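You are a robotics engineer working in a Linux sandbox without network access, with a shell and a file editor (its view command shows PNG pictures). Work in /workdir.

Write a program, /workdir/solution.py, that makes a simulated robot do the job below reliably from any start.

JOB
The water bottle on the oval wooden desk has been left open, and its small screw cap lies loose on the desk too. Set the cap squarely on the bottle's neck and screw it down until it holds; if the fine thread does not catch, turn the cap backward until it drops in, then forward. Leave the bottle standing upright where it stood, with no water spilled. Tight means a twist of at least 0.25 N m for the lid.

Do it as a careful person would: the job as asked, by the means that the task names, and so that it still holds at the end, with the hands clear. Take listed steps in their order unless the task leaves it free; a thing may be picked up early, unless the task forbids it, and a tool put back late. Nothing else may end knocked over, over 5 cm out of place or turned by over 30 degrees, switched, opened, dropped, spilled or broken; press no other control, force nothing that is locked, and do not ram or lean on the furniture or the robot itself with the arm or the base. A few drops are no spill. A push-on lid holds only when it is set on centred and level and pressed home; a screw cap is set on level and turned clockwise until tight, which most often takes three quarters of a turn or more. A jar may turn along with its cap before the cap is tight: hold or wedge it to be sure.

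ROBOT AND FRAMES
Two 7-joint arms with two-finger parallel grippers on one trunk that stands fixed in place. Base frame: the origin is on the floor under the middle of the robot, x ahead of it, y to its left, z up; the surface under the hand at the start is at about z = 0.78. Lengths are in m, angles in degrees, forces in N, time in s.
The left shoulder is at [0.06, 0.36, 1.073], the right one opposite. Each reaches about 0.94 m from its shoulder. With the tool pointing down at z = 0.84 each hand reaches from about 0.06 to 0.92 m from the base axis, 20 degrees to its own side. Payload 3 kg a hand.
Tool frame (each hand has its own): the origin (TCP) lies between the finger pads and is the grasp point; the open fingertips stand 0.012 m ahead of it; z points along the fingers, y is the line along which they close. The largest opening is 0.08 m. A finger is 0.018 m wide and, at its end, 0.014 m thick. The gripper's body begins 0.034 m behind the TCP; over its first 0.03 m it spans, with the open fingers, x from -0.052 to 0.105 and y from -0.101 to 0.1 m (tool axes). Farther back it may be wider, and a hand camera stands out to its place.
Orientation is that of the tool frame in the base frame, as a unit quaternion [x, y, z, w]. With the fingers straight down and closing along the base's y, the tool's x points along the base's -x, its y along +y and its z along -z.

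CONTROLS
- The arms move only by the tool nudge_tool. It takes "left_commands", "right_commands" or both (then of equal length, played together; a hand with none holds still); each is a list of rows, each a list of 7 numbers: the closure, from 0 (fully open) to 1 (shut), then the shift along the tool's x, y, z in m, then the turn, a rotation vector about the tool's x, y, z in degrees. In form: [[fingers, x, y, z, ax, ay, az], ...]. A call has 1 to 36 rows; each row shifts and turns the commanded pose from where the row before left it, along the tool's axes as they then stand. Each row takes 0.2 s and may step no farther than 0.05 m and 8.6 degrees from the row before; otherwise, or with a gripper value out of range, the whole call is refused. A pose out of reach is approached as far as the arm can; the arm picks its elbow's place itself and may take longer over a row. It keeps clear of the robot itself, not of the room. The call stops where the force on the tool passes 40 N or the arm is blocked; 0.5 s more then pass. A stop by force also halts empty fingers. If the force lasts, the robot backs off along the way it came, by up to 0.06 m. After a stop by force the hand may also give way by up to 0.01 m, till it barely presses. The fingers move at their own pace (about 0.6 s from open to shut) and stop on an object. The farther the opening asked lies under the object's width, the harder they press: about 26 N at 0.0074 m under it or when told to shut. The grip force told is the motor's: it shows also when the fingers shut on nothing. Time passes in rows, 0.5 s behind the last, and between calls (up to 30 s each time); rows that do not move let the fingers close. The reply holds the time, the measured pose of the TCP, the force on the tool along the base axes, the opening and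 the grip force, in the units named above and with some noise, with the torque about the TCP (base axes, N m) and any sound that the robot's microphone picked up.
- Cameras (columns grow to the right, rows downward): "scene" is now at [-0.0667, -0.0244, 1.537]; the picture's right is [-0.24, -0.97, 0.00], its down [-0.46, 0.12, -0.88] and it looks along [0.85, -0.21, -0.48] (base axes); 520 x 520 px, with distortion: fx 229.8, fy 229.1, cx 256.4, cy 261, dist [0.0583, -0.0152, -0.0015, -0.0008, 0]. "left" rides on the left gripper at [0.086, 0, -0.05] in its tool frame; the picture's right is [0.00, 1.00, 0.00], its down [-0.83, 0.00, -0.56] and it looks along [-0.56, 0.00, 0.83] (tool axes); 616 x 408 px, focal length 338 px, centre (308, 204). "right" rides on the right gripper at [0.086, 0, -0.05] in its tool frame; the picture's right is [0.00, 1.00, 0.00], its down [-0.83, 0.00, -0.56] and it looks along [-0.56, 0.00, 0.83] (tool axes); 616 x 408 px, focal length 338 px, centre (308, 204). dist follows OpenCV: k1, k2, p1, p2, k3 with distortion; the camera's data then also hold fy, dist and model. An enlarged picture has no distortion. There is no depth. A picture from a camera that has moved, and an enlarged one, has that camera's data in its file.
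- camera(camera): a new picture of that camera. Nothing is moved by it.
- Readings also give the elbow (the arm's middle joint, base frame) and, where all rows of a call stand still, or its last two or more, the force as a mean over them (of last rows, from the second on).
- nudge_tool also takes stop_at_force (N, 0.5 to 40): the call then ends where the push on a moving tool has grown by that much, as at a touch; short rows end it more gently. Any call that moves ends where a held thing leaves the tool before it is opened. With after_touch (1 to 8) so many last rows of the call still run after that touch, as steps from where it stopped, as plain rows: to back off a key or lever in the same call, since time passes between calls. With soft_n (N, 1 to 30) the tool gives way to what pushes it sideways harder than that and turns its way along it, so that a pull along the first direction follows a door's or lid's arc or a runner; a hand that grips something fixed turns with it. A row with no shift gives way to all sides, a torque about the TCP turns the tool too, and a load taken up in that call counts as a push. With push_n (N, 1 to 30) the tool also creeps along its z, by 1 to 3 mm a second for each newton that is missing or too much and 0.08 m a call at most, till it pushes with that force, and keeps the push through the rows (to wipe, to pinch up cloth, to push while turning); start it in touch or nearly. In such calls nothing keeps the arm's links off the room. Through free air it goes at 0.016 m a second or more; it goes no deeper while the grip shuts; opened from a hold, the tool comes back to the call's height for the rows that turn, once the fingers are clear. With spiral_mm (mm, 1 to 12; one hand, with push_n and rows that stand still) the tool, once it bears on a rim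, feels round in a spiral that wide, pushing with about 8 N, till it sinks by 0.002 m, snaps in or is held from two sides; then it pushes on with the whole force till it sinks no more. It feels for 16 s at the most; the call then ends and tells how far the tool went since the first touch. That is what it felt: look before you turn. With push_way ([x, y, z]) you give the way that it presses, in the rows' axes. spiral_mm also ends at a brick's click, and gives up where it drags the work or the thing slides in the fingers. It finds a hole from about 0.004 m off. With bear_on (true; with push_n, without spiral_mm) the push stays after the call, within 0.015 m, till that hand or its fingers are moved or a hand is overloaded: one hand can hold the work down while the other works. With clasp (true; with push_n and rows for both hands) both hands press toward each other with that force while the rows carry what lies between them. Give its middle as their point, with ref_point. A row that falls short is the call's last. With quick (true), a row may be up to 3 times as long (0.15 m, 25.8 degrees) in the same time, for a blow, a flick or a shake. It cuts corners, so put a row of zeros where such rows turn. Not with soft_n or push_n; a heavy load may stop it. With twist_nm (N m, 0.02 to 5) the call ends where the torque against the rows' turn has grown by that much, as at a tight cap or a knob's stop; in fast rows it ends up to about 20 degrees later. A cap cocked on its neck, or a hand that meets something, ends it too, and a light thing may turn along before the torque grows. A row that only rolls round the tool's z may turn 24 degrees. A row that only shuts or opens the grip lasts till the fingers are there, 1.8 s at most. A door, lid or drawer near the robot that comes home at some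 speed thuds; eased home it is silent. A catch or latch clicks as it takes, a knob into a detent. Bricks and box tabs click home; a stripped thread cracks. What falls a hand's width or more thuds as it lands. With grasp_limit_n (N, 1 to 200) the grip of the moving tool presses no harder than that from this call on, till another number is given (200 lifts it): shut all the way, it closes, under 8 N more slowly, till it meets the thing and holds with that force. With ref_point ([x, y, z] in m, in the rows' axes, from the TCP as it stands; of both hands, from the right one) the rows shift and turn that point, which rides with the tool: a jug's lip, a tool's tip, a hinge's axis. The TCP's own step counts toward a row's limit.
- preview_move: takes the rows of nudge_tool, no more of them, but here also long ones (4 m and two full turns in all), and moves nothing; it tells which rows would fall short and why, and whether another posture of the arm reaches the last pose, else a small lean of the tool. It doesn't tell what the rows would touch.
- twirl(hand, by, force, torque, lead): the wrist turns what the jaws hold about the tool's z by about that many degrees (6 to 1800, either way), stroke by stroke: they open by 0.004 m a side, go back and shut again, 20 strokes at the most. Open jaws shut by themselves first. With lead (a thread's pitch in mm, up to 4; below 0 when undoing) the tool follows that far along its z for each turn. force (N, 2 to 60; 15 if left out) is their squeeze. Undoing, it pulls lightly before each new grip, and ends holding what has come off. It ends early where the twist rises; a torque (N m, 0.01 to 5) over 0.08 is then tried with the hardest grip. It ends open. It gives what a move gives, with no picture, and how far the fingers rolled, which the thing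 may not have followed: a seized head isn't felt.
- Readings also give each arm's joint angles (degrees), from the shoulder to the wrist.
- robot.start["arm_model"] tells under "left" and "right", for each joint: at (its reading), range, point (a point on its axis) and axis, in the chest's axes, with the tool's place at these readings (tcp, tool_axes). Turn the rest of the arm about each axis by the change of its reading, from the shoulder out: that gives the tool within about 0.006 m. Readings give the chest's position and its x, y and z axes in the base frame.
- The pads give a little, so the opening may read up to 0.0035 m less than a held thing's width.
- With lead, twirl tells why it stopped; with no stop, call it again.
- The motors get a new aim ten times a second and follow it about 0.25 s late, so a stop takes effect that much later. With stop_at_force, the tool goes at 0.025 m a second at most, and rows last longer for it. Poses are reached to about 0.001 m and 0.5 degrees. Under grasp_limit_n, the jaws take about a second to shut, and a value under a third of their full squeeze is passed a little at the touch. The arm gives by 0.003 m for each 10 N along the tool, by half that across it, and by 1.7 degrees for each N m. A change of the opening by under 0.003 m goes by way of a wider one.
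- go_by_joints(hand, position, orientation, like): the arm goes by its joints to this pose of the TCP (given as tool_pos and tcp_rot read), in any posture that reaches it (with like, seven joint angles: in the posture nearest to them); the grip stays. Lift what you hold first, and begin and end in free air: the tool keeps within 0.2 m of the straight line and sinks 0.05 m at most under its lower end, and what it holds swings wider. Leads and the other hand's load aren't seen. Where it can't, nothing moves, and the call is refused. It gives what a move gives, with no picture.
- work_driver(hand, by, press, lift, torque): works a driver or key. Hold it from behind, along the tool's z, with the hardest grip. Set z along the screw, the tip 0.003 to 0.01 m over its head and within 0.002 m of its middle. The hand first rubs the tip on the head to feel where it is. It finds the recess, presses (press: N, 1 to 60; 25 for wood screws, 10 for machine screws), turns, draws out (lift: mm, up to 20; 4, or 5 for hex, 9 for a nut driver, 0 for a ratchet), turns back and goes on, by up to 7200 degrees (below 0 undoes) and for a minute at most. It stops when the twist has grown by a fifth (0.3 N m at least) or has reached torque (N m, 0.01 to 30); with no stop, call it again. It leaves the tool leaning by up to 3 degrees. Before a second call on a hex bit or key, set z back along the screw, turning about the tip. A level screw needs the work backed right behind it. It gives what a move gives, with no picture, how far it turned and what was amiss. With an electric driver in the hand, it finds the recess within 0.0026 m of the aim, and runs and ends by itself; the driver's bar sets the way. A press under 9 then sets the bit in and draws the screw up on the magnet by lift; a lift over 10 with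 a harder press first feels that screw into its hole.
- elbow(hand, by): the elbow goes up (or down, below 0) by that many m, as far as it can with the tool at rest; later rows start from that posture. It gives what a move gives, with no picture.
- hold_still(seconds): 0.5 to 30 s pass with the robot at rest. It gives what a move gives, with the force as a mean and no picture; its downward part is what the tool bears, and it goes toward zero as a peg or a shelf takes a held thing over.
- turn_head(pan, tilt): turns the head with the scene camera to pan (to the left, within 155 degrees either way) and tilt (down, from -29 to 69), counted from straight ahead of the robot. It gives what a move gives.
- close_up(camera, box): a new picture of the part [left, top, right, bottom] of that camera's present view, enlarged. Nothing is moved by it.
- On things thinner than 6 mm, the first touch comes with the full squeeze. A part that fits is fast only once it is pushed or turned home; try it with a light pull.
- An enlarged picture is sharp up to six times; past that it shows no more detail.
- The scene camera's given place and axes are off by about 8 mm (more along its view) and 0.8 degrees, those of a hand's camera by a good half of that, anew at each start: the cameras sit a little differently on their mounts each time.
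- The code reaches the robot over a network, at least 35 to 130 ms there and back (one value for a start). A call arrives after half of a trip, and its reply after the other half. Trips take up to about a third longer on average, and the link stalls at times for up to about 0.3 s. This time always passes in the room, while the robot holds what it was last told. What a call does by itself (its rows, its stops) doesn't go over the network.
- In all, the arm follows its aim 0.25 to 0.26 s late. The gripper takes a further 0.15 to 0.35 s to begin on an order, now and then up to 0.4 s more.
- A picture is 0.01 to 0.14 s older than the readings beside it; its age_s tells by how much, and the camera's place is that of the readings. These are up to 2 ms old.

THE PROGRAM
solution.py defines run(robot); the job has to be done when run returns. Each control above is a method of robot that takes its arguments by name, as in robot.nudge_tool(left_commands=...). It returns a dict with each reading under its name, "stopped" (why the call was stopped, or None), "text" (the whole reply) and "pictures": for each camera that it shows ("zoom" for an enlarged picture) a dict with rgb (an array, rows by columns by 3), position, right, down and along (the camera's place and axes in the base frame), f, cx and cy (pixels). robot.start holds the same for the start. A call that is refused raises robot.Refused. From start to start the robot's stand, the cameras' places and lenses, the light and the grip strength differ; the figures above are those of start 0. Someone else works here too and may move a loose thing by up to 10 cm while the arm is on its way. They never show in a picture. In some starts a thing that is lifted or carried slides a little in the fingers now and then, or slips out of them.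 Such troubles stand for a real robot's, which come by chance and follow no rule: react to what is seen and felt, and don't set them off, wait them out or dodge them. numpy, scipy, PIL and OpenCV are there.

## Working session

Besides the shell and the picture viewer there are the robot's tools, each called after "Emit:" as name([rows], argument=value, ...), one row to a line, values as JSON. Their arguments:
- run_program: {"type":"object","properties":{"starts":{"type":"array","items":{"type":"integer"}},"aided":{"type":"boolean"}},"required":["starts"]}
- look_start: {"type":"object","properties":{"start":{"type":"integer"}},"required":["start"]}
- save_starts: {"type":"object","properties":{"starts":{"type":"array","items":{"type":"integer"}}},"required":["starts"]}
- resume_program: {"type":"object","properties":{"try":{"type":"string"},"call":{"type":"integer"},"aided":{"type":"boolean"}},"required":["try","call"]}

Start 0 reads:
time_s: 0.0
left_tool_pos: [0.5089, 0.2022, 1.2054]
left_tcp_rot: [0.0, 1.0, 0.0, 0.0]
left_wrist_force: [-0.4, -0.1, 0.3]
left_ft_torque: [0.01, -0.02, -0.02]
left_width: 0.08
left_gripper_force: 0.0
left_joint angles: [9.0, -15.6, 9.0, 115.7, 2.5, 79.8, 17.3]
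left_elbow: [0.0507, 0.3494, 1.4002]
right_tool_pos: [0.6146, -0.264, 1.1528]
right_tcp_rot: [0.0, 1.0, 0.0, 0.0]
right_wrist_force: [-0.2, 0.2, 0.3]
right_ft_torque: [0.01, 0.0, -0.03]
right_width: 0.08
right_gripper_force: 0.0
right_joint angles: [5.4, 0.1, 4.4, 106.3, 0.0, 73.6, 9.8]
right_elbow: [0.1403, -0.3439, 1.3875]
chest position: [-0.0001, -0.0001, 1.073]
chest axes: [[1.0, 0.0, 0.0], [0.0, 1.0, 0.0], [0.0, 0.0, 1.0]]
head pan, tilt: [-14.0, 28.6]
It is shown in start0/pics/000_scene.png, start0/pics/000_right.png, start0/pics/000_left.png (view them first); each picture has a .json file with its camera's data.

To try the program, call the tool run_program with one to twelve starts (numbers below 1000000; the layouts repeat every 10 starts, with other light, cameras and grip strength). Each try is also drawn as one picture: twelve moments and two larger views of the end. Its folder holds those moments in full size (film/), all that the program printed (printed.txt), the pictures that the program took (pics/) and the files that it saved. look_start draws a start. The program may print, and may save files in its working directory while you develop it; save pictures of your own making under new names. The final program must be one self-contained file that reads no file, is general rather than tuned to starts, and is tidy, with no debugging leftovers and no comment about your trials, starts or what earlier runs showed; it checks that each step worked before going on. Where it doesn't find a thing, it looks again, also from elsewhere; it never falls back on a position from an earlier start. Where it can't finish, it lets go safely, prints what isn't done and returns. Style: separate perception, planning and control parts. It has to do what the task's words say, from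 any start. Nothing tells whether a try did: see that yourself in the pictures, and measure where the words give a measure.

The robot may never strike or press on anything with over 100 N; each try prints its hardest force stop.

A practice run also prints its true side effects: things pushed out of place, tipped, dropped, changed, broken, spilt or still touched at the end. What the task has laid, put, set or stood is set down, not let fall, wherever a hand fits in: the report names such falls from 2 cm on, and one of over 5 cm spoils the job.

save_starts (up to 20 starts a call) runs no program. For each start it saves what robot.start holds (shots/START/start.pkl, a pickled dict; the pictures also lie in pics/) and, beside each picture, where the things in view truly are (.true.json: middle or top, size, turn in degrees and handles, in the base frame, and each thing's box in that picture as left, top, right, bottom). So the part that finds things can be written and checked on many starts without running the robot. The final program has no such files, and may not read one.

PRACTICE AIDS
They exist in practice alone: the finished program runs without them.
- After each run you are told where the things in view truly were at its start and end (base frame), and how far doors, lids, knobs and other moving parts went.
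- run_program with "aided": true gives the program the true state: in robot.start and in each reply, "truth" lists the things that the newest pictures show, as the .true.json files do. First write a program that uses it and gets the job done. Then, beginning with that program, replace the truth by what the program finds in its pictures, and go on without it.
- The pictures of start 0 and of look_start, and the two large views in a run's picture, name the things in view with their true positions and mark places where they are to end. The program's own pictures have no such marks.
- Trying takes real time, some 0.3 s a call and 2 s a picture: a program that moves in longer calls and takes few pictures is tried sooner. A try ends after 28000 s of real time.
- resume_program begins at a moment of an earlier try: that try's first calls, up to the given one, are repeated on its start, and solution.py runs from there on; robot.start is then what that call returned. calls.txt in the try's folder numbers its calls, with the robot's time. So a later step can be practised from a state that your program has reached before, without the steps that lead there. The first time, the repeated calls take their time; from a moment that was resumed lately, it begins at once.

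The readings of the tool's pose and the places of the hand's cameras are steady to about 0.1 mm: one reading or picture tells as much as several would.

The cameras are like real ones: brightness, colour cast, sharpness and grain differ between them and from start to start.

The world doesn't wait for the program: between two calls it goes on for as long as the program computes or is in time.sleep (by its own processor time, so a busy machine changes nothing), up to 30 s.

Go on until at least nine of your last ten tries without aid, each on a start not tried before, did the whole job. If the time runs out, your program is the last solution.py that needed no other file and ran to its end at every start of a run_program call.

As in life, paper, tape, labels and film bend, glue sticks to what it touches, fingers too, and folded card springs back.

```bash
cd /workdir; ls -laR . | head -50; cat start0/pics/*.json; nproc; python3 -c "import cv2, scipy, numpy; print(cv2.__version__, scipy.__version__, numpy.__version__)"
```

```text
.:
total 16
drwxr-xr-x  4 agent agent 4096 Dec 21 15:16 .
drwxr-xr-x 22 root  root  4096 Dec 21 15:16 ..
drwxr-xr-x  2 agent agent 4096 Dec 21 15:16 pics
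drwxr-xr-x  3 agent agent 4096 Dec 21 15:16 start0

./pics:
total 8
drwxr-xr-x 2 agent agent 4096 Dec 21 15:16 .
drwxr-xr-x 4 agent agent 4096 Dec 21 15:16 ..

./start0:
total 12
drwxr-xr-x 3 agent agent 4096 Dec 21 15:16 .
drwxr-xr-x 4 agent agent 4096 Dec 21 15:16 ..
drwxr-xr-x 2 agent agent 4096 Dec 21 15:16 pics

./start0/pics:
total 924
drwxr-xr-x 2 agent agent   4096 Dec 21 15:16 .
drwxr-xr-x 3 agent agent   4096 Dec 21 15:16 ..
-rw-r--r-- 1 agent agent    194 Jan  1  1970 000_left.json
-rw-r--r-- 1 agent agent 279260 Jan  1  1970 000_left.png
-rw-r--r-- 1 agent agent    197 Jan  1  1970 000_right.json
-rw-r--r-- 1 agent agent 279862 Jan  1  1970 000_right.png
-rw-r--r-- 1 agent agent    280 Jan  1  1970 000_scene.json
-rw-r--r-- 1 agent agent 356806 Jan  1  1970 000_scene.png
{"position": [0.4232, 0.202, 1.2558], "right": [0.0014, 1.0, -0.0007], "down": [0.827, -0.0008, 0.5623], "along": [0.5623, -0.0014, -0.827], "f": 337.5, "cx": 308.0, "cy": 204.0, "age_s": 0.036}{"position": [0.5281, -0.2646, 1.2034], "right": [0.0009, 1.0, -0.001], "down": [0.8268, -0.0002, 0.5624], "along": [0.5624, -0.0013, -0.8268], "f": 337.5, "cx": 308.0, "cy": 204.0, "age_s": 0.027}{"position": [-0.0667, -0.0244, 1.537], "right": [-0.2426, -0.9701, 0.0], "down": [-0.4637, 0.1159, -0.8784], "along": [0.8522, -0.2131, -0.4779], "f": 229.8, "cx": 256.4, "cy": 261.0, "fy": 229.1, "dist": [0.0583, -0.0152, -0.0015, -0.0008, 0], "model": "radial", "age_s": 0.031}2
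4.12.0 1.16.1 2.3.5
```

View /workdir/start0/pics/000_scene.png

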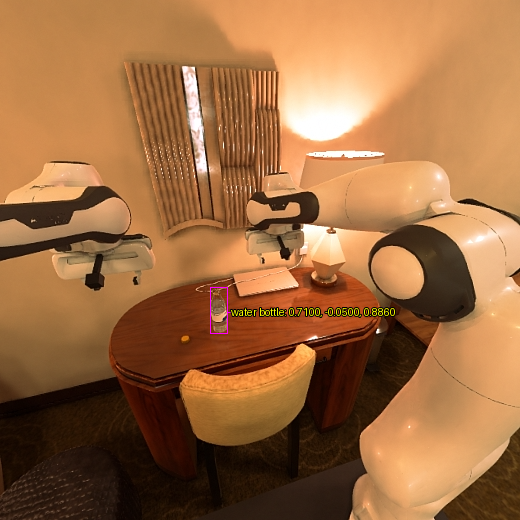

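View /workdir/start0/pics/000_right.png

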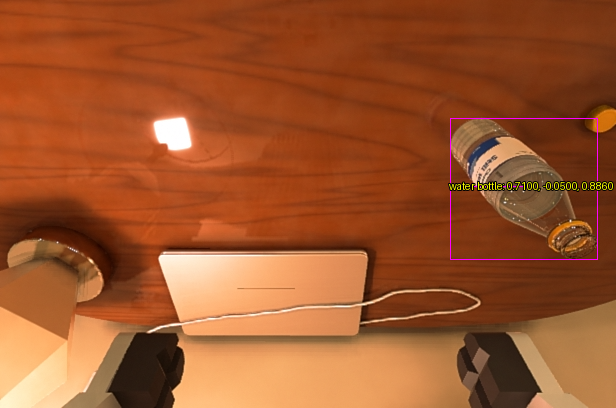

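View /workdir/start0/pics/000_left.png

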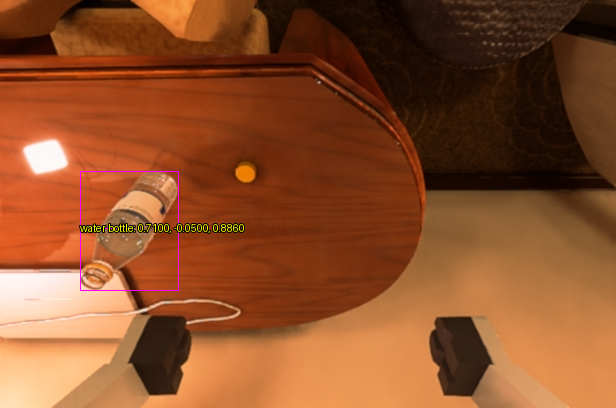

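Emit:
save_starts(starts=[0,1,2,3,4,5,6,7,8,9,10,11,12,13,14,15,16,17,18,19])

```text
shots/0: start.pkl, pics/000_scene.true.json, pics/000_right.true.json, pics/000_left.true.json
shots/1: start.pkl, pics/000_scene.true.json, pics/000_right.true.json, pics/000_left.true.json
shots/2: start.pkl, pics/000_scene.true.json, pics/000_right.true.json, pics/000_left.true.json
shots/3: start.pkl, pics/000_scene.true.json, pics/000_right.true.json, pics/000_left.true.json
shots/4: start.pkl, pics/000_scene.true.json, pics/000_right.true.json, pics/000_left.true.json
shots/5: start.pkl, pics/000_scene.true.json, pics/000_right.true.json, pics/000_left.true.json
shots/6: start.pkl, pics/000_scene.true.json, pics/000_right.true.json, pics/000_left.true.json
shots/7: start.pkl, pics/000_scene.true.json, pics/000_right.true.json, pics/000_left.true.json
shots/8: start.pkl, pics/000_scene.true.json, pics/000_right.true.json, pics/000_left.true.json
shots/9: start.pkl, pics/000_scene.true.json, pics/000_right.true.json, pics/000_left.true.json
shots/10: start.pkl, pics/000_scene.true.json, pics/000_right.true.json, pics/000_left.true.json
shots/11: start.pkl, pics/000_scene.true.json, pics/000_right.true.json, pics/000_left.true.json
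shots/12: start.pkl, pics/000_scene.true.json, pics/000_right.true.json, pics/000_left.true.json
shots/13: start.pkl, pics/000_scene.true.json, pics/000_right.true.json, pics/000_left.true.json
shots/14: start.pkl, pics/000_scene.true.json, pics/000_right.true.json, pics/000_left.true.json
shots/15: start.pkl, pics/000_scene.true.json, pics/000_right.true.json, pics/000_left.true.json
shots/16: start.pkl, pics/000_scene.true.json, pics/000_right.true.json, pics/000_left.true.json
shots/17: start.pkl, pics/000_scene.true.json, pics/000_right.true.json, pics/000_left.true.json
shots/18: start.pkl, pics/000_scene.true.json, pics/000_right.true.json, pics/000_left.true.json
shots/19: start.pkl, pics/000_scene.true.json, pics/000_right.true.json, pics/000_left.true.json
```

```bash
cd /workdir; ls -R shots/0; for i in 0 1 2 3 4 5 6 7 8 9 10 11; do echo $i; cat shots/$i/pics/000_scene.true.json; echo; done; python3 -c "
import pickle
d=pickle.load(open('shots/0/start.pkl','rb'))
for k,v in d.items():
    if k=='pictures':
        for c,p in v.items(): print(c,{a:(b if a!='rgb' else b.shape) for a,b in p.items()})
    else: print(k,repr(v))
"
```

```text
shots/0:
pics
start.pkl

shots/0/pics:
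000_left.json
000_left.png
000_left.true.json
000_right.json
000_right.png
000_right.true.json
000_scene.json
000_scene.png
000_scene.true.json
0
{"time_s": 0.0, "things": [{"name": "water bottle", "centre": [0.71, -0.05, 0.886], "size": [0.064, 0.064, 0.213], "yaw": 0.0, "tilt": 0, "foot_top_z": [0.78, 0.993], "box": [210, 287, 227, 333]}]}
1
{"time_s": 0.0, "things": [{"name": "water bottle", "centre": [0.76, -0.1, 0.886], "size": [0.064, 0.064, 0.213], "yaw": 0.0, "tilt": 0, "foot_top_z": [0.78, 0.993], "box": [210, 252, 228, 301]}, {"name": "lid", "centre": [0.73, 0.05, 0.786], "size": [0.032, 0.032, 0.013], "yaw": 0.0, "tilt": 0, "foot_top_z": [0.78, 0.793], "box": [179, 303, 187, 311]}]}
2
{"time_s": 0.0, "things": [{"name": "water bottle", "centre": [0.71, -0.1, 0.886], "size": [0.064, 0.064, 0.213], "yaw": 0.0, "tilt": 0, "foot_top_z": [0.78, 0.993], "box": [258, 266, 274, 313]}, {"name": "lid", "centre": [0.68, 0.05, 0.786], "size": [0.032, 0.032, 0.013], "yaw": 0.0, "tilt": 0, "foot_top_z": [0.78, 0.793], "box": [226, 310, 234, 318]}]}
3
{"time_s": 0.0, "things": [{"name": "water bottle", "centre": [0.71, -0.05, 0.886], "size": [0.064, 0.064, 0.213], "yaw": 0.0, "tilt": 0, "foot_top_z": [0.78, 0.993], "box": [228, 259, 246, 311]}, {"name": "lid", "centre": [0.68, 0.1, 0.786], "size": [0.032, 0.032, 0.013], "yaw": 0.0, "tilt": 0, "foot_top_z": [0.78, 0.793], "box": [195, 311, 203, 319]}]}
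4
{"time_s": 0.0, "things": [{"name": "water bottle", "centre": [0.76, -0.1, 0.886], "size": [0.064, 0.064, 0.213], "yaw": 0.0, "tilt": 0, "foot_top_z": [0.78, 0.993], "box": [293, 203, 313, 253]}]}
5
{"time_s": 0.0, "things": [{"name": "water bottle", "centre": [0.71, -0.1, 0.886], "size": [0.064, 0.064, 0.213], "yaw": 0.0, "tilt": 0, "foot_top_z": [0.78, 0.993], "box": [257, 231, 271, 274]}, {"name": "lid", "centre": [0.68, 0.05, 0.786], "size": [0.032, 0.032, 0.013], "yaw": 0.0, "tilt": 0, "foot_top_z": [0.78, 0.793], "box": [230, 272, 237, 278]}]}
6
{"time_s": 0.0, "things": [{"name": "water bottle", "centre": [0.71, -0.05, 0.886], "size": [0.064, 0.064, 0.213], "yaw": 0.0, "tilt": 0, "foot_top_z": [0.78, 0.993], "box": [220, 240, 235, 279]}]}
7
{"time_s": 0.0, "things": [{"name": "water bottle", "centre": [0.76, -0.1, 0.886], "size": [0.064, 0.064, 0.213], "yaw": 0.0, "tilt": 0, "foot_top_z": [0.78, 0.993], "box": [211, 258, 227, 299]}, {"name": "lid", "centre": [0.73, 0.05, 0.786], "size": [0.032, 0.032, 0.013], "yaw": 0.0, "tilt": 0, "foot_top_z": [0.78, 0.793], "box": [186, 301, 193, 308]}]}
8
{"time_s": 0.0, "things": [{"name": "water bottle", "centre": [0.71, -0.1, 0.886], "size": [0.064, 0.064, 0.213], "yaw": 0.0, "tilt": 0, "foot_top_z": [0.78, 0.993], "box": [260, 187, 275, 233]}, {"name": "lid", "centre": [0.68, 0.05, 0.786], "size": [0.032, 0.032, 0.013], "yaw": 0.0, "tilt": 0, "foot_top_z": [0.78, 0.793], "box": [231, 229, 238, 236]}]}
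9
{"time_s": 0.0, "things": [{"name": "water bottle", "centre": [0.71, -0.05, 0.886], "size": [0.064, 0.064, 0.213], "yaw": 0.0, "tilt": 0, "foot_top_z": [0.78, 0.993], "box": [301, 208, 322, 254]}, {"name": "lid", "centre": [0.68, 0.1, 0.786], "size": [0.032, 0.032, 0.013], "yaw": 0.0, "tilt": 0, "foot_top_z": [0.78, 0.793], "box": [271, 245, 278, 251]}]}
10
{"time_s": 0.0, "things": [{"name": "water bottle", "centre": [0.71, -0.05, 0.886], "size": [0.064, 0.064, 0.213], "yaw": 0.0, "tilt": 0, "foot_top_z": [0.78, 0.993], "box": [256, 271, 269, 310]}]}
11
{"time_s": 0.0, "things": [{"name": "water bottle", "centre": [0.76, -0.1, 0.886], "size": [0.064, 0.064, 0.213], "yaw": 0.0, "tilt": 0, "foot_top_z": [0.78, 0.993], "box": [274, 252, 288, 291]}, {"name": "lid", "centre": [0.73, 0.05, 0.786], "size": [0.032, 0.032, 0.013], "yaw": 0.0, "tilt": 0, "foot_top_z": [0.78, 0.793], "box": [249, 287, 255, 293]}]}
stopped None
text 'time_s: 0.0\nleft_tool_pos: [0.5089, 0.2022, 1.2054]\nleft_tcp_rot: [0.0, 1.0, 0.0, 0.0]\nleft_wrist_force: [-0.4, -0.1, 0.3]\nleft_ft_torque: [0.01, -0.02, -0.02]\nleft_width: 0.08\nleft_gripper_force: 0.0\nleft_joint angles: [9.0, -15.6, 9.0, 115.7, 2.5, 79.8, 17.3]\nleft_elbow: [0.0507, 0.3494, 1.4002]\nright_tool_pos: [0.6146, -0.264, 1.1528]\nright_tcp_rot: [0.0, 1.0, 0.0, 0.0]\nright_wrist_force: [-0.2, 0.2, 0.3]\nright_ft_torque: [0.01, 0.0, -0.03]\nright_width: 0.08\nright_gripper_force: 0.0\nright_joint angles: [5.4, 0.1, 4.4, 106.3, 0.0, 73.6, 9.8]\nright_elbow: [0.1403, -0.3439, 1.3875]\nchest position: [-0.0001, -0.0001, 1.073]\nchest axes: [[1.0, 0.0, 0.0], [0.0, 1.0, 0.0], [0.0, 0.0, 1.0]]\nhead pan, tilt: [-14.0, 28.6]'
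time_s 0.0
left_tool_pos [0.5089, 0.2022, 1.2054]
left_tcp_rot [0.0, 1.0, 0.0, 0.0]
left_wrist_force [-0.4, -0.1, 0.3]
left_ft_torque [0.01, -0.02, -0.02]
left_width 0.08
left_gripper_force 0.0
left_joint angles [9.0, -15.6, 9.0, 115.7, 2.5, 79.8, 17.3]
left_elbow [0.0507, 0.3494, 1.4002]
right_tool_pos [0.6146, -0.264, 1.1528]
right_tcp_rot [0.0, 1.0, 0.0, 0.0]
right_wrist_force [-0.2, 0.2, 0.3]
right_ft_torque [0.01, 0.0, -0.03]
right_width 0.08
right_gripper_force 0.0
right_joint angles [5.4, 0.1, 4.4, 106.3, 0.0, 73.6, 9.8]
right_elbow [0.1403, -0.3439, 1.3875]
chest position [-0.0001, -0.0001, 1.073]
chest axes [[1.0, 0.0, 0.0], [0.0, 1.0, 0.0], [0.0, 0.0, 1.0]]
head pan, tilt [-14.0, 28.6]
scene {'position': array([-0.0667, -0.0244,  1.537 ]), 'right': array([-0.2426, -0.9701,  0.    ]), 'down': array([-0.4637,  0.1159, -0.8784]), 'along': array([ 0.8522, -0.2131, -0.4779]), 'f': 229.8, 'cx': 256.4, 'cy': 261.0, 'fy': 229.1, 'dist': array([ 0.0583, -0.0152, -0.0015, -0.0008,  0.    ]), 'model': 'radial', 'age_s': 0.031, 'rgb': (520, 520, 3)}
right {'position': array([ 0.5281, -0.2646,  1.2034]), 'right': array([ 9.e-04,  1.e+00, -1.e-03]), 'down': array([ 8.268e-01, -2.000e-04,  5.624e-01]), 'along': array([ 0.5624, -0.0013, -0.8268]), 'f': 337.5, 'cx': 308.0, 'cy': 204.0, 'age_s': 0.027, 'rgb': (408, 616, 3)}
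left {'position': array([0.4232, 0.202 , 1.2558]), 'right': array([ 1.4e-03,  1.0e+00, -7.0e-04]), 'down': array([ 8.270e-01, -8.000e-04,  5.623e-01]), 'along': array([ 0.5623, -0.0014, -0.827 ]), 'f': 337.5, 'cx': 308.0, 'cy': 204.0, 'age_s': 0.036, 'rgb': (408, 616, 3)}
arm_model {'left': {'at': [9.02, -15.65, 9.04, 115.68, 2.47, 79.8, 17.3], 'range': [[-164.0, 164.0], [-99.0, 99.0], [-164.0, 164.0], [6.0, 174.0], [-164.0, 164.0], [-33.0, 179.0], [-209.0, 119.0]], 'point': [[0.06, 0.36, 0.0], [0.06, 0.36, 0.0], [-0.0242, 0.3734, 0.3043], [0.0513, 0.3483, 0.3263], [0.425, 0.2281, 0.3393], [0.425, 0.2281, 0.3393], [0.509, 0.202, 0.2323]], 'axis': [[0.0, 0.0, -1.0], [0.1568, 0.9876, 0.0], [0.2664, -0.0423, -0.9629], [0.3044, 0.9516, 0.0424], [-0.9396, 0.2927, 0.1773], [0.2974, 0.9548, 0.0], [0.0001, -0.0001, 1.0]], 'slides': [False, False, False, False, False, False, False], 'tcp': [0.509, 0.202, 0.1323], 'tool_axes': [[-1.0, 0.0001, 0.0001], [0.0001, 1.0, 0.0001], [-0.0001, 0.0001, -1.0]]}, 'right': {'at': [5.4, 0.1, 4.4, 106.27, -0.01, 73.63, 9.8], 'range': [[-164.0, 164.0], [-99.0, 99.0], [-164.0, 164.0], [6.0, 174.0], [-164.0, 164.0], [-33.0, 179.0], [-209.0, 119.0]], 'point': [[0.06, -0.36, 0.0], [0.06, -0.36, 0.0], [0.0605, -0.3599, 0.316], [0.1418, -0.3459, 0.3159], [0.5278, -0.2792, 0.2868], [0.5278, -0.2792, 0.2868], [0.6145, -0.2642, 0.1798]], 'axis': [[0.0, 0.0, 1.0], [-0.0941, 0.9956, 0.0], [0.0017, 0.0002, 1.0], [-0.1703, 0.9854, 0.0001], [0.9455, 0.1634, -0.2818], [-0.1703, 0.9854, -0.0001], [0.0, -0.0001, -1.0]], 'slides': [False, False, False, False, False, False, False], 'tcp': [0.6145, -0.2642, 0.0798], 'tool_axes': [[-1.0, -0.0001, 0.0], [-0.0001, 1.0, -0.0001], [0.0, -0.0001, -1.0]]}}
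```

```bash
cd /workdir; mkdir -p dev; cat > dev/mont.py <<'E'
import pickle,cv2,numpy as np,sys
def tile(ims,n,size):
    ims=[cv2.resize(i,size,interpolation=cv2.INTER_AREA) for i in ims]
    while len(ims)%n: ims.append(np.zeros_like(ims[0]))
    return np.vstack([np.hstack(ims[i:i+n]) for i in range(0,len(ims),n)])
if __name__=='__main__':
    S=[pickle.load(open(f'shots/{i}/start.pkl','rb')) for i in range(20)]
    for c,sz in (('scene',(400,400)),('left',(400,265)),('right',(400,265))):
        cv2.imwrite(f'dev/m_{c}.png',tile([s['pictures'][c]['rgb'][...,::-1] for s in S],5 if c=='scene' else 4,sz))
    for i,s in enumerate(S):
        p=s['pictures']
        print(i,s['left_tool_pos'],s['left_tcp_rot'],s['right_tool_pos'],s['right_tcp_rot'],s['chest position'],s['head pan, tilt'],p['scene']['position'],p['scene']['f'],p['left']['f'],p['left']['rgb'].shape,p['scene']['rgb'].shape, 'dist' in p['left'])
E
python3 dev/mont.py; for i in $(seq 0 19); do echo $i; cat shots/$i/pics/000_left.true.json | python3 -c "
import json,sys
for t in json.load(sys.stdin)['things']: print('  ',t['name'],t['centre'],t['size'],t['yaw'],t['tilt'])"; done
```

```text
0 [0.5089, 0.2022, 1.2054] [0.0, 1.0, 0.0, 0.0] [0.6146, -0.264, 1.1528] [0.0, 1.0, 0.0, 0.0] [-0.0001, -0.0001, 1.073] [-14.0, 28.6] [-0.0667 -0.0244  1.537 ] 229.8 337.5 (408, 616, 3) (520, 520, 3) False
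1 [0.5466, 0.2076, 1.1498] [0.0, 1.0, 0.0, 0.0] [0.5855, -0.2744, 1.1336] [0.0, 1.0, 0.0, 0.0] [-0.0001, 0.0, 1.0731] [-15.1, 34.7] [-0.0706 -0.0252  1.5264] 259.9 337.5 (408, 616, 3) (520, 520, 3) False
2 [0.5139, 0.227, 1.154] [0.0, 1.0, 0.0, 0.0] [0.6029, -0.272, 1.1452] [0.0, 1.0, 0.0, 0.0] [0.0, -0.0001, 1.073] [-4.6, 33.4] [-0.0666 -0.0079  1.5287] 242.7 337.5 (408, 616, 3) (520, 520, 3) False
3 [0.5549, 0.2675, 1.1241] [0.0, 1.0, 0.0, 0.0] [0.5968, -0.1981, 1.1774] [0.0, 1.0, 0.0, 0.0] [0.0, 0.0, 1.0731] [-8.6, 33.5] [-0.0675 -0.0146  1.5283] 265.4 337.5 (408, 616, 3) (520, 520, 3) False
4 [0.494, 0.1761, 1.16] [0.0, 1.0, 0.0, 0.0] [0.5802, -0.2537, 1.1663] [0.0, 1.0, 0.0, 0.0] [0.0001, 0.0003, 1.0732] [5.4, 43.2] [-0.074   0.0085  1.5124] 258.1 337.5 (408, 616, 3) (520, 520, 3) False
5 [0.5625, 0.1691, 1.1936] [0.0, 1.0, 0.0, 0.0] [0.5475, -0.2859, 1.2156] [0.0, 1.0, 0.0, 0.0] [0.0001, 0.0001, 1.0728] [-5.7, 41.8] [-0.0729 -0.0091  1.5147] 219.1 337.5 (408, 616, 3) (520, 520, 3) False
6 [0.4871, 0.1964, 1.214] [0.0, 1.0, 0.0, 0.0] [0.582, -0.2011, 1.1731] [0.0, 1.0, 0.0, 0.0] [0.0, -0.0001, 1.073] [-13.1, 40.1] [-0.0735 -0.0211  1.5174] 203.2 337.5 (408, 616, 3) (520, 520, 3) False
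7 [0.5822, 0.1449, 1.1604] [0.0, 1.0, 0.0, 0.0] [0.5787, -0.2331, 1.2111] [0.0, 1.0, 0.0, 0.0] [0.0001, 0.0001, 1.0731] [-17.2, 33.5] [-0.0708 -0.0289  1.5284] 218.1 337.5 (408, 616, 3) (520, 520, 3) False
8 [0.6227, 0.1699, 1.2156] [0.0, 1.0, 0.0, 0.0] [0.5026, -0.249, 1.1398] [0.0, 1.0, 0.0, 0.0] [0.0, 0.0001, 1.073] [-3.5, 50.0] [-0.0805 -0.0052  1.502 ] 219.0 337.5 (408, 616, 3) (520, 520, 3) False
9 [0.5924, 0.2168, 1.1388] [0.0, 1.0, 0.0, 0.0] [0.6628, -0.2189, 1.2254] [0.0, 1.0, 0.0, 0.0] [0.0001, -0.0001, 1.073] [13.0, 47.2] [-0.0796  0.0195  1.5063] 229.7 337.5 (408, 616, 3) (520, 520, 3) False
10 [0.6163, 0.3313, 1.2053] [0.0, 1.0, 0.0, 0.0] [0.5394, -0.2656, 1.1278] [0.0, 1.0, 0.0, 0.0] [-0.0001, 0.0001, 1.0731] [-1.7, 31.6] [-0.0653 -0.0029  1.5315] 203.6 337.5 (408, 616, 3) (520, 520, 3) False
11 [0.5761, 0.2326, 1.1279] [0.0, 1.0, 0.0, 0.0] [0.575, -0.2755, 1.1505] [0.0, 1.0, 0.0, 0.0] [-0.0001, 0.0001, 1.073] [0.8, 34.8] [-6.7200e-02  1.4000e-03  1.5262e+00] 205.0 337.5 (408, 616, 3) (520, 520, 3) False
12 [0.637, 0.2603, 1.2227] [0.0, 1.0, 0.0, 0.0] [0.5602, -0.2696, 1.2279] [0.0, 1.0, 0.0, 0.0] [-0.0, -0.0001, 1.0729] [-8.4, 29.7] [-0.0654 -0.0145  1.535 ] 224.7 337.5 (408, 616, 3) (520, 520, 3) False
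13 [0.516, 0.2703, 1.2004] [0.0, 1.0, 0.0, 0.0] [0.4886, -0.2114, 1.1639] [0.0, 1.0, 0.0, 0.0] [0.0, 0.0, 1.073] [-3.5, 42.2] [-0.0729 -0.0055  1.514 ] 228.4 337.5 (408, 616, 3) (520, 520, 3) False
14 [0.5681, 0.2253, 1.2239] [0.0, 1.0, 0.0, 0.0] [0.5372, -0.263, 1.1738] [0.0, 1.0, 0.0, 0.0] [0.0001, 0.0001, 1.0732] [5.9, 40.6] [-0.0719  0.0095  1.5166] 197.2 337.5 (408, 616, 3) (520, 520, 3) False
15 [0.5436, 0.2151, 1.1734] [0.0, 1.0, 0.0, 0.0] [0.4646, -0.2247, 1.1763] [0.0, 1.0, 0.0, 0.0] [-0.0001, 0.0002, 1.0732] [-8.2, 33.8] [-0.0676 -0.0139  1.5279] 243.0 337.5 (408, 616, 3) (520, 520, 3) False
16 [0.5851, 0.1814, 1.1294] [0.0, 1.0, 0.0, 0.0] [0.5285, -0.1669, 1.1556] [0.0, 1.0, 0.0, 0.0] [0.0002, -0.0002, 1.0731] [-14.4, 45.5] [-0.0786 -0.022   1.5088] 202.5 337.5 (408, 616, 3) (520, 520, 3) False
17 [0.5433, 0.2419, 1.2156] [0.0, 1.0, 0.0, 0.0] [0.4858, -0.2329, 1.1681] [0.0, 1.0, 0.0, 0.0] [0.0002, 0.0, 1.0731] [-5.1, 30.1] [-0.0649 -0.0088  1.5343] 244.9 337.5 (408, 616, 3) (520, 520, 3) False
18 [0.5864, 0.1561, 1.218] [0.0, 1.0, 0.0, 0.0] [0.5151, -0.262, 1.2068] [0.0, 1.0, 0.0, 0.0] [0.0, 0.0, 1.073] [3.8, 45.5] [-0.0759  0.0058  1.5088] 213.6 337.5 (408, 616, 3) (520, 520, 3) False
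19 [0.4967, 0.2479, 1.1635] [0.0, 1.0, 0.0, 0.0] [0.5406, -0.2947, 1.1529] [0.0, 1.0, 0.0, 0.0] [-0.0001, 0.0, 1.073] [-3.6, 46.0] [-0.0764 -0.0056  1.5081] 222.4 337.5 (408, 616, 3) (520, 520, 3) False
0
   water bottle [0.71, -0.05, 0.886] [0.064, 0.064, 0.213] 0.0 0
1
   water bottle [0.76, -0.1, 0.886] [0.064, 0.064, 0.213] 0.0 0
   lid [0.73, 0.05, 0.786] [0.032, 0.032, 0.013] 0.0 0
2
   water bottle [0.71, -0.1, 0.886] [0.064, 0.064, 0.213] 0.0 0
   lid [0.68, 0.05, 0.786] [0.032, 0.032, 0.013] 0.0 0
3
   water bottle [0.71, -0.05, 0.886] [0.064, 0.064, 0.213] 0.0 0
   lid [0.68, 0.1, 0.786] [0.032, 0.032, 0.013] 0.0 0
4
   water bottle [0.76, -0.1, 0.886] [0.064, 0.064, 0.213] 0.0 0
5
   water bottle [0.71, -0.1, 0.886] [0.064, 0.064, 0.213] 0.0 0
   lid [0.68, 0.05, 0.786] [0.032, 0.032, 0.013] 0.0 0
6
   water bottle [0.71, -0.05, 0.886] [0.064, 0.064, 0.213] 0.0 0
7
   water bottle [0.76, -0.1, 0.886] [0.064, 0.064, 0.213] 0.0 0
   lid [0.73, 0.05, 0.786] [0.032, 0.032, 0.013] 0.0 0
8
   water bottle [0.71, -0.1, 0.886] [0.064, 0.064, 0.213] 0.0 0
   lid [0.68, 0.05, 0.786] [0.032, 0.032, 0.013] 0.0 0
9
   water bottle [0.71, -0.05, 0.886] [0.064, 0.064, 0.213] 0.0 0
   lid [0.68, 0.1, 0.786] [0.032, 0.032, 0.013] 0.0 0
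10
   water bottle [0.71, -0.05, 0.886] [0.064, 0.064, 0.213] 0.0 0
11
   water bottle [0.76, -0.1, 0.886] [0.064, 0.064, 0.213] 0.0 0
   lid [0.73, 0.05, 0.786] [0.032, 0.032, 0.013] 0.0 0
12
   water bottle [0.71, -0.1, 0.886] [0.064, 0.064, 0.213] 0.0 0
13
   water bottle [0.71, -0.05, 0.886] [0.064, 0.064, 0.213] 0.0 0
14
   water bottle [0.76, -0.1, 0.886] [0.064, 0.064, 0.213] 0.0 0
15
   water bottle [0.71, -0.1, 0.886] [0.064, 0.064, 0.213] 0.0 0
   lid [0.68, 0.05, 0.786] [0.032, 0.032, 0.013] 0.0 0
16
   water bottle [0.71, -0.05, 0.886] [0.064, 0.064, 0.213] 0.0 0
   lid [0.68, 0.1, 0.786] [0.032, 0.032, 0.013] 0.0 0
17
   water bottle [0.76, -0.1, 0.886] [0.064, 0.064, 0.213] 0.0 0
18
   water bottle [0.71, -0.1, 0.886] [0.064, 0.064, 0.213] 0.0 0
19
   water bottle [0.71, -0.05, 0.886] [0.064, 0.064, 0.213] 0.0 0
   lid [0.68, 0.1, 0.786] [0.032, 0.032, 0.013] 0.0 0
```

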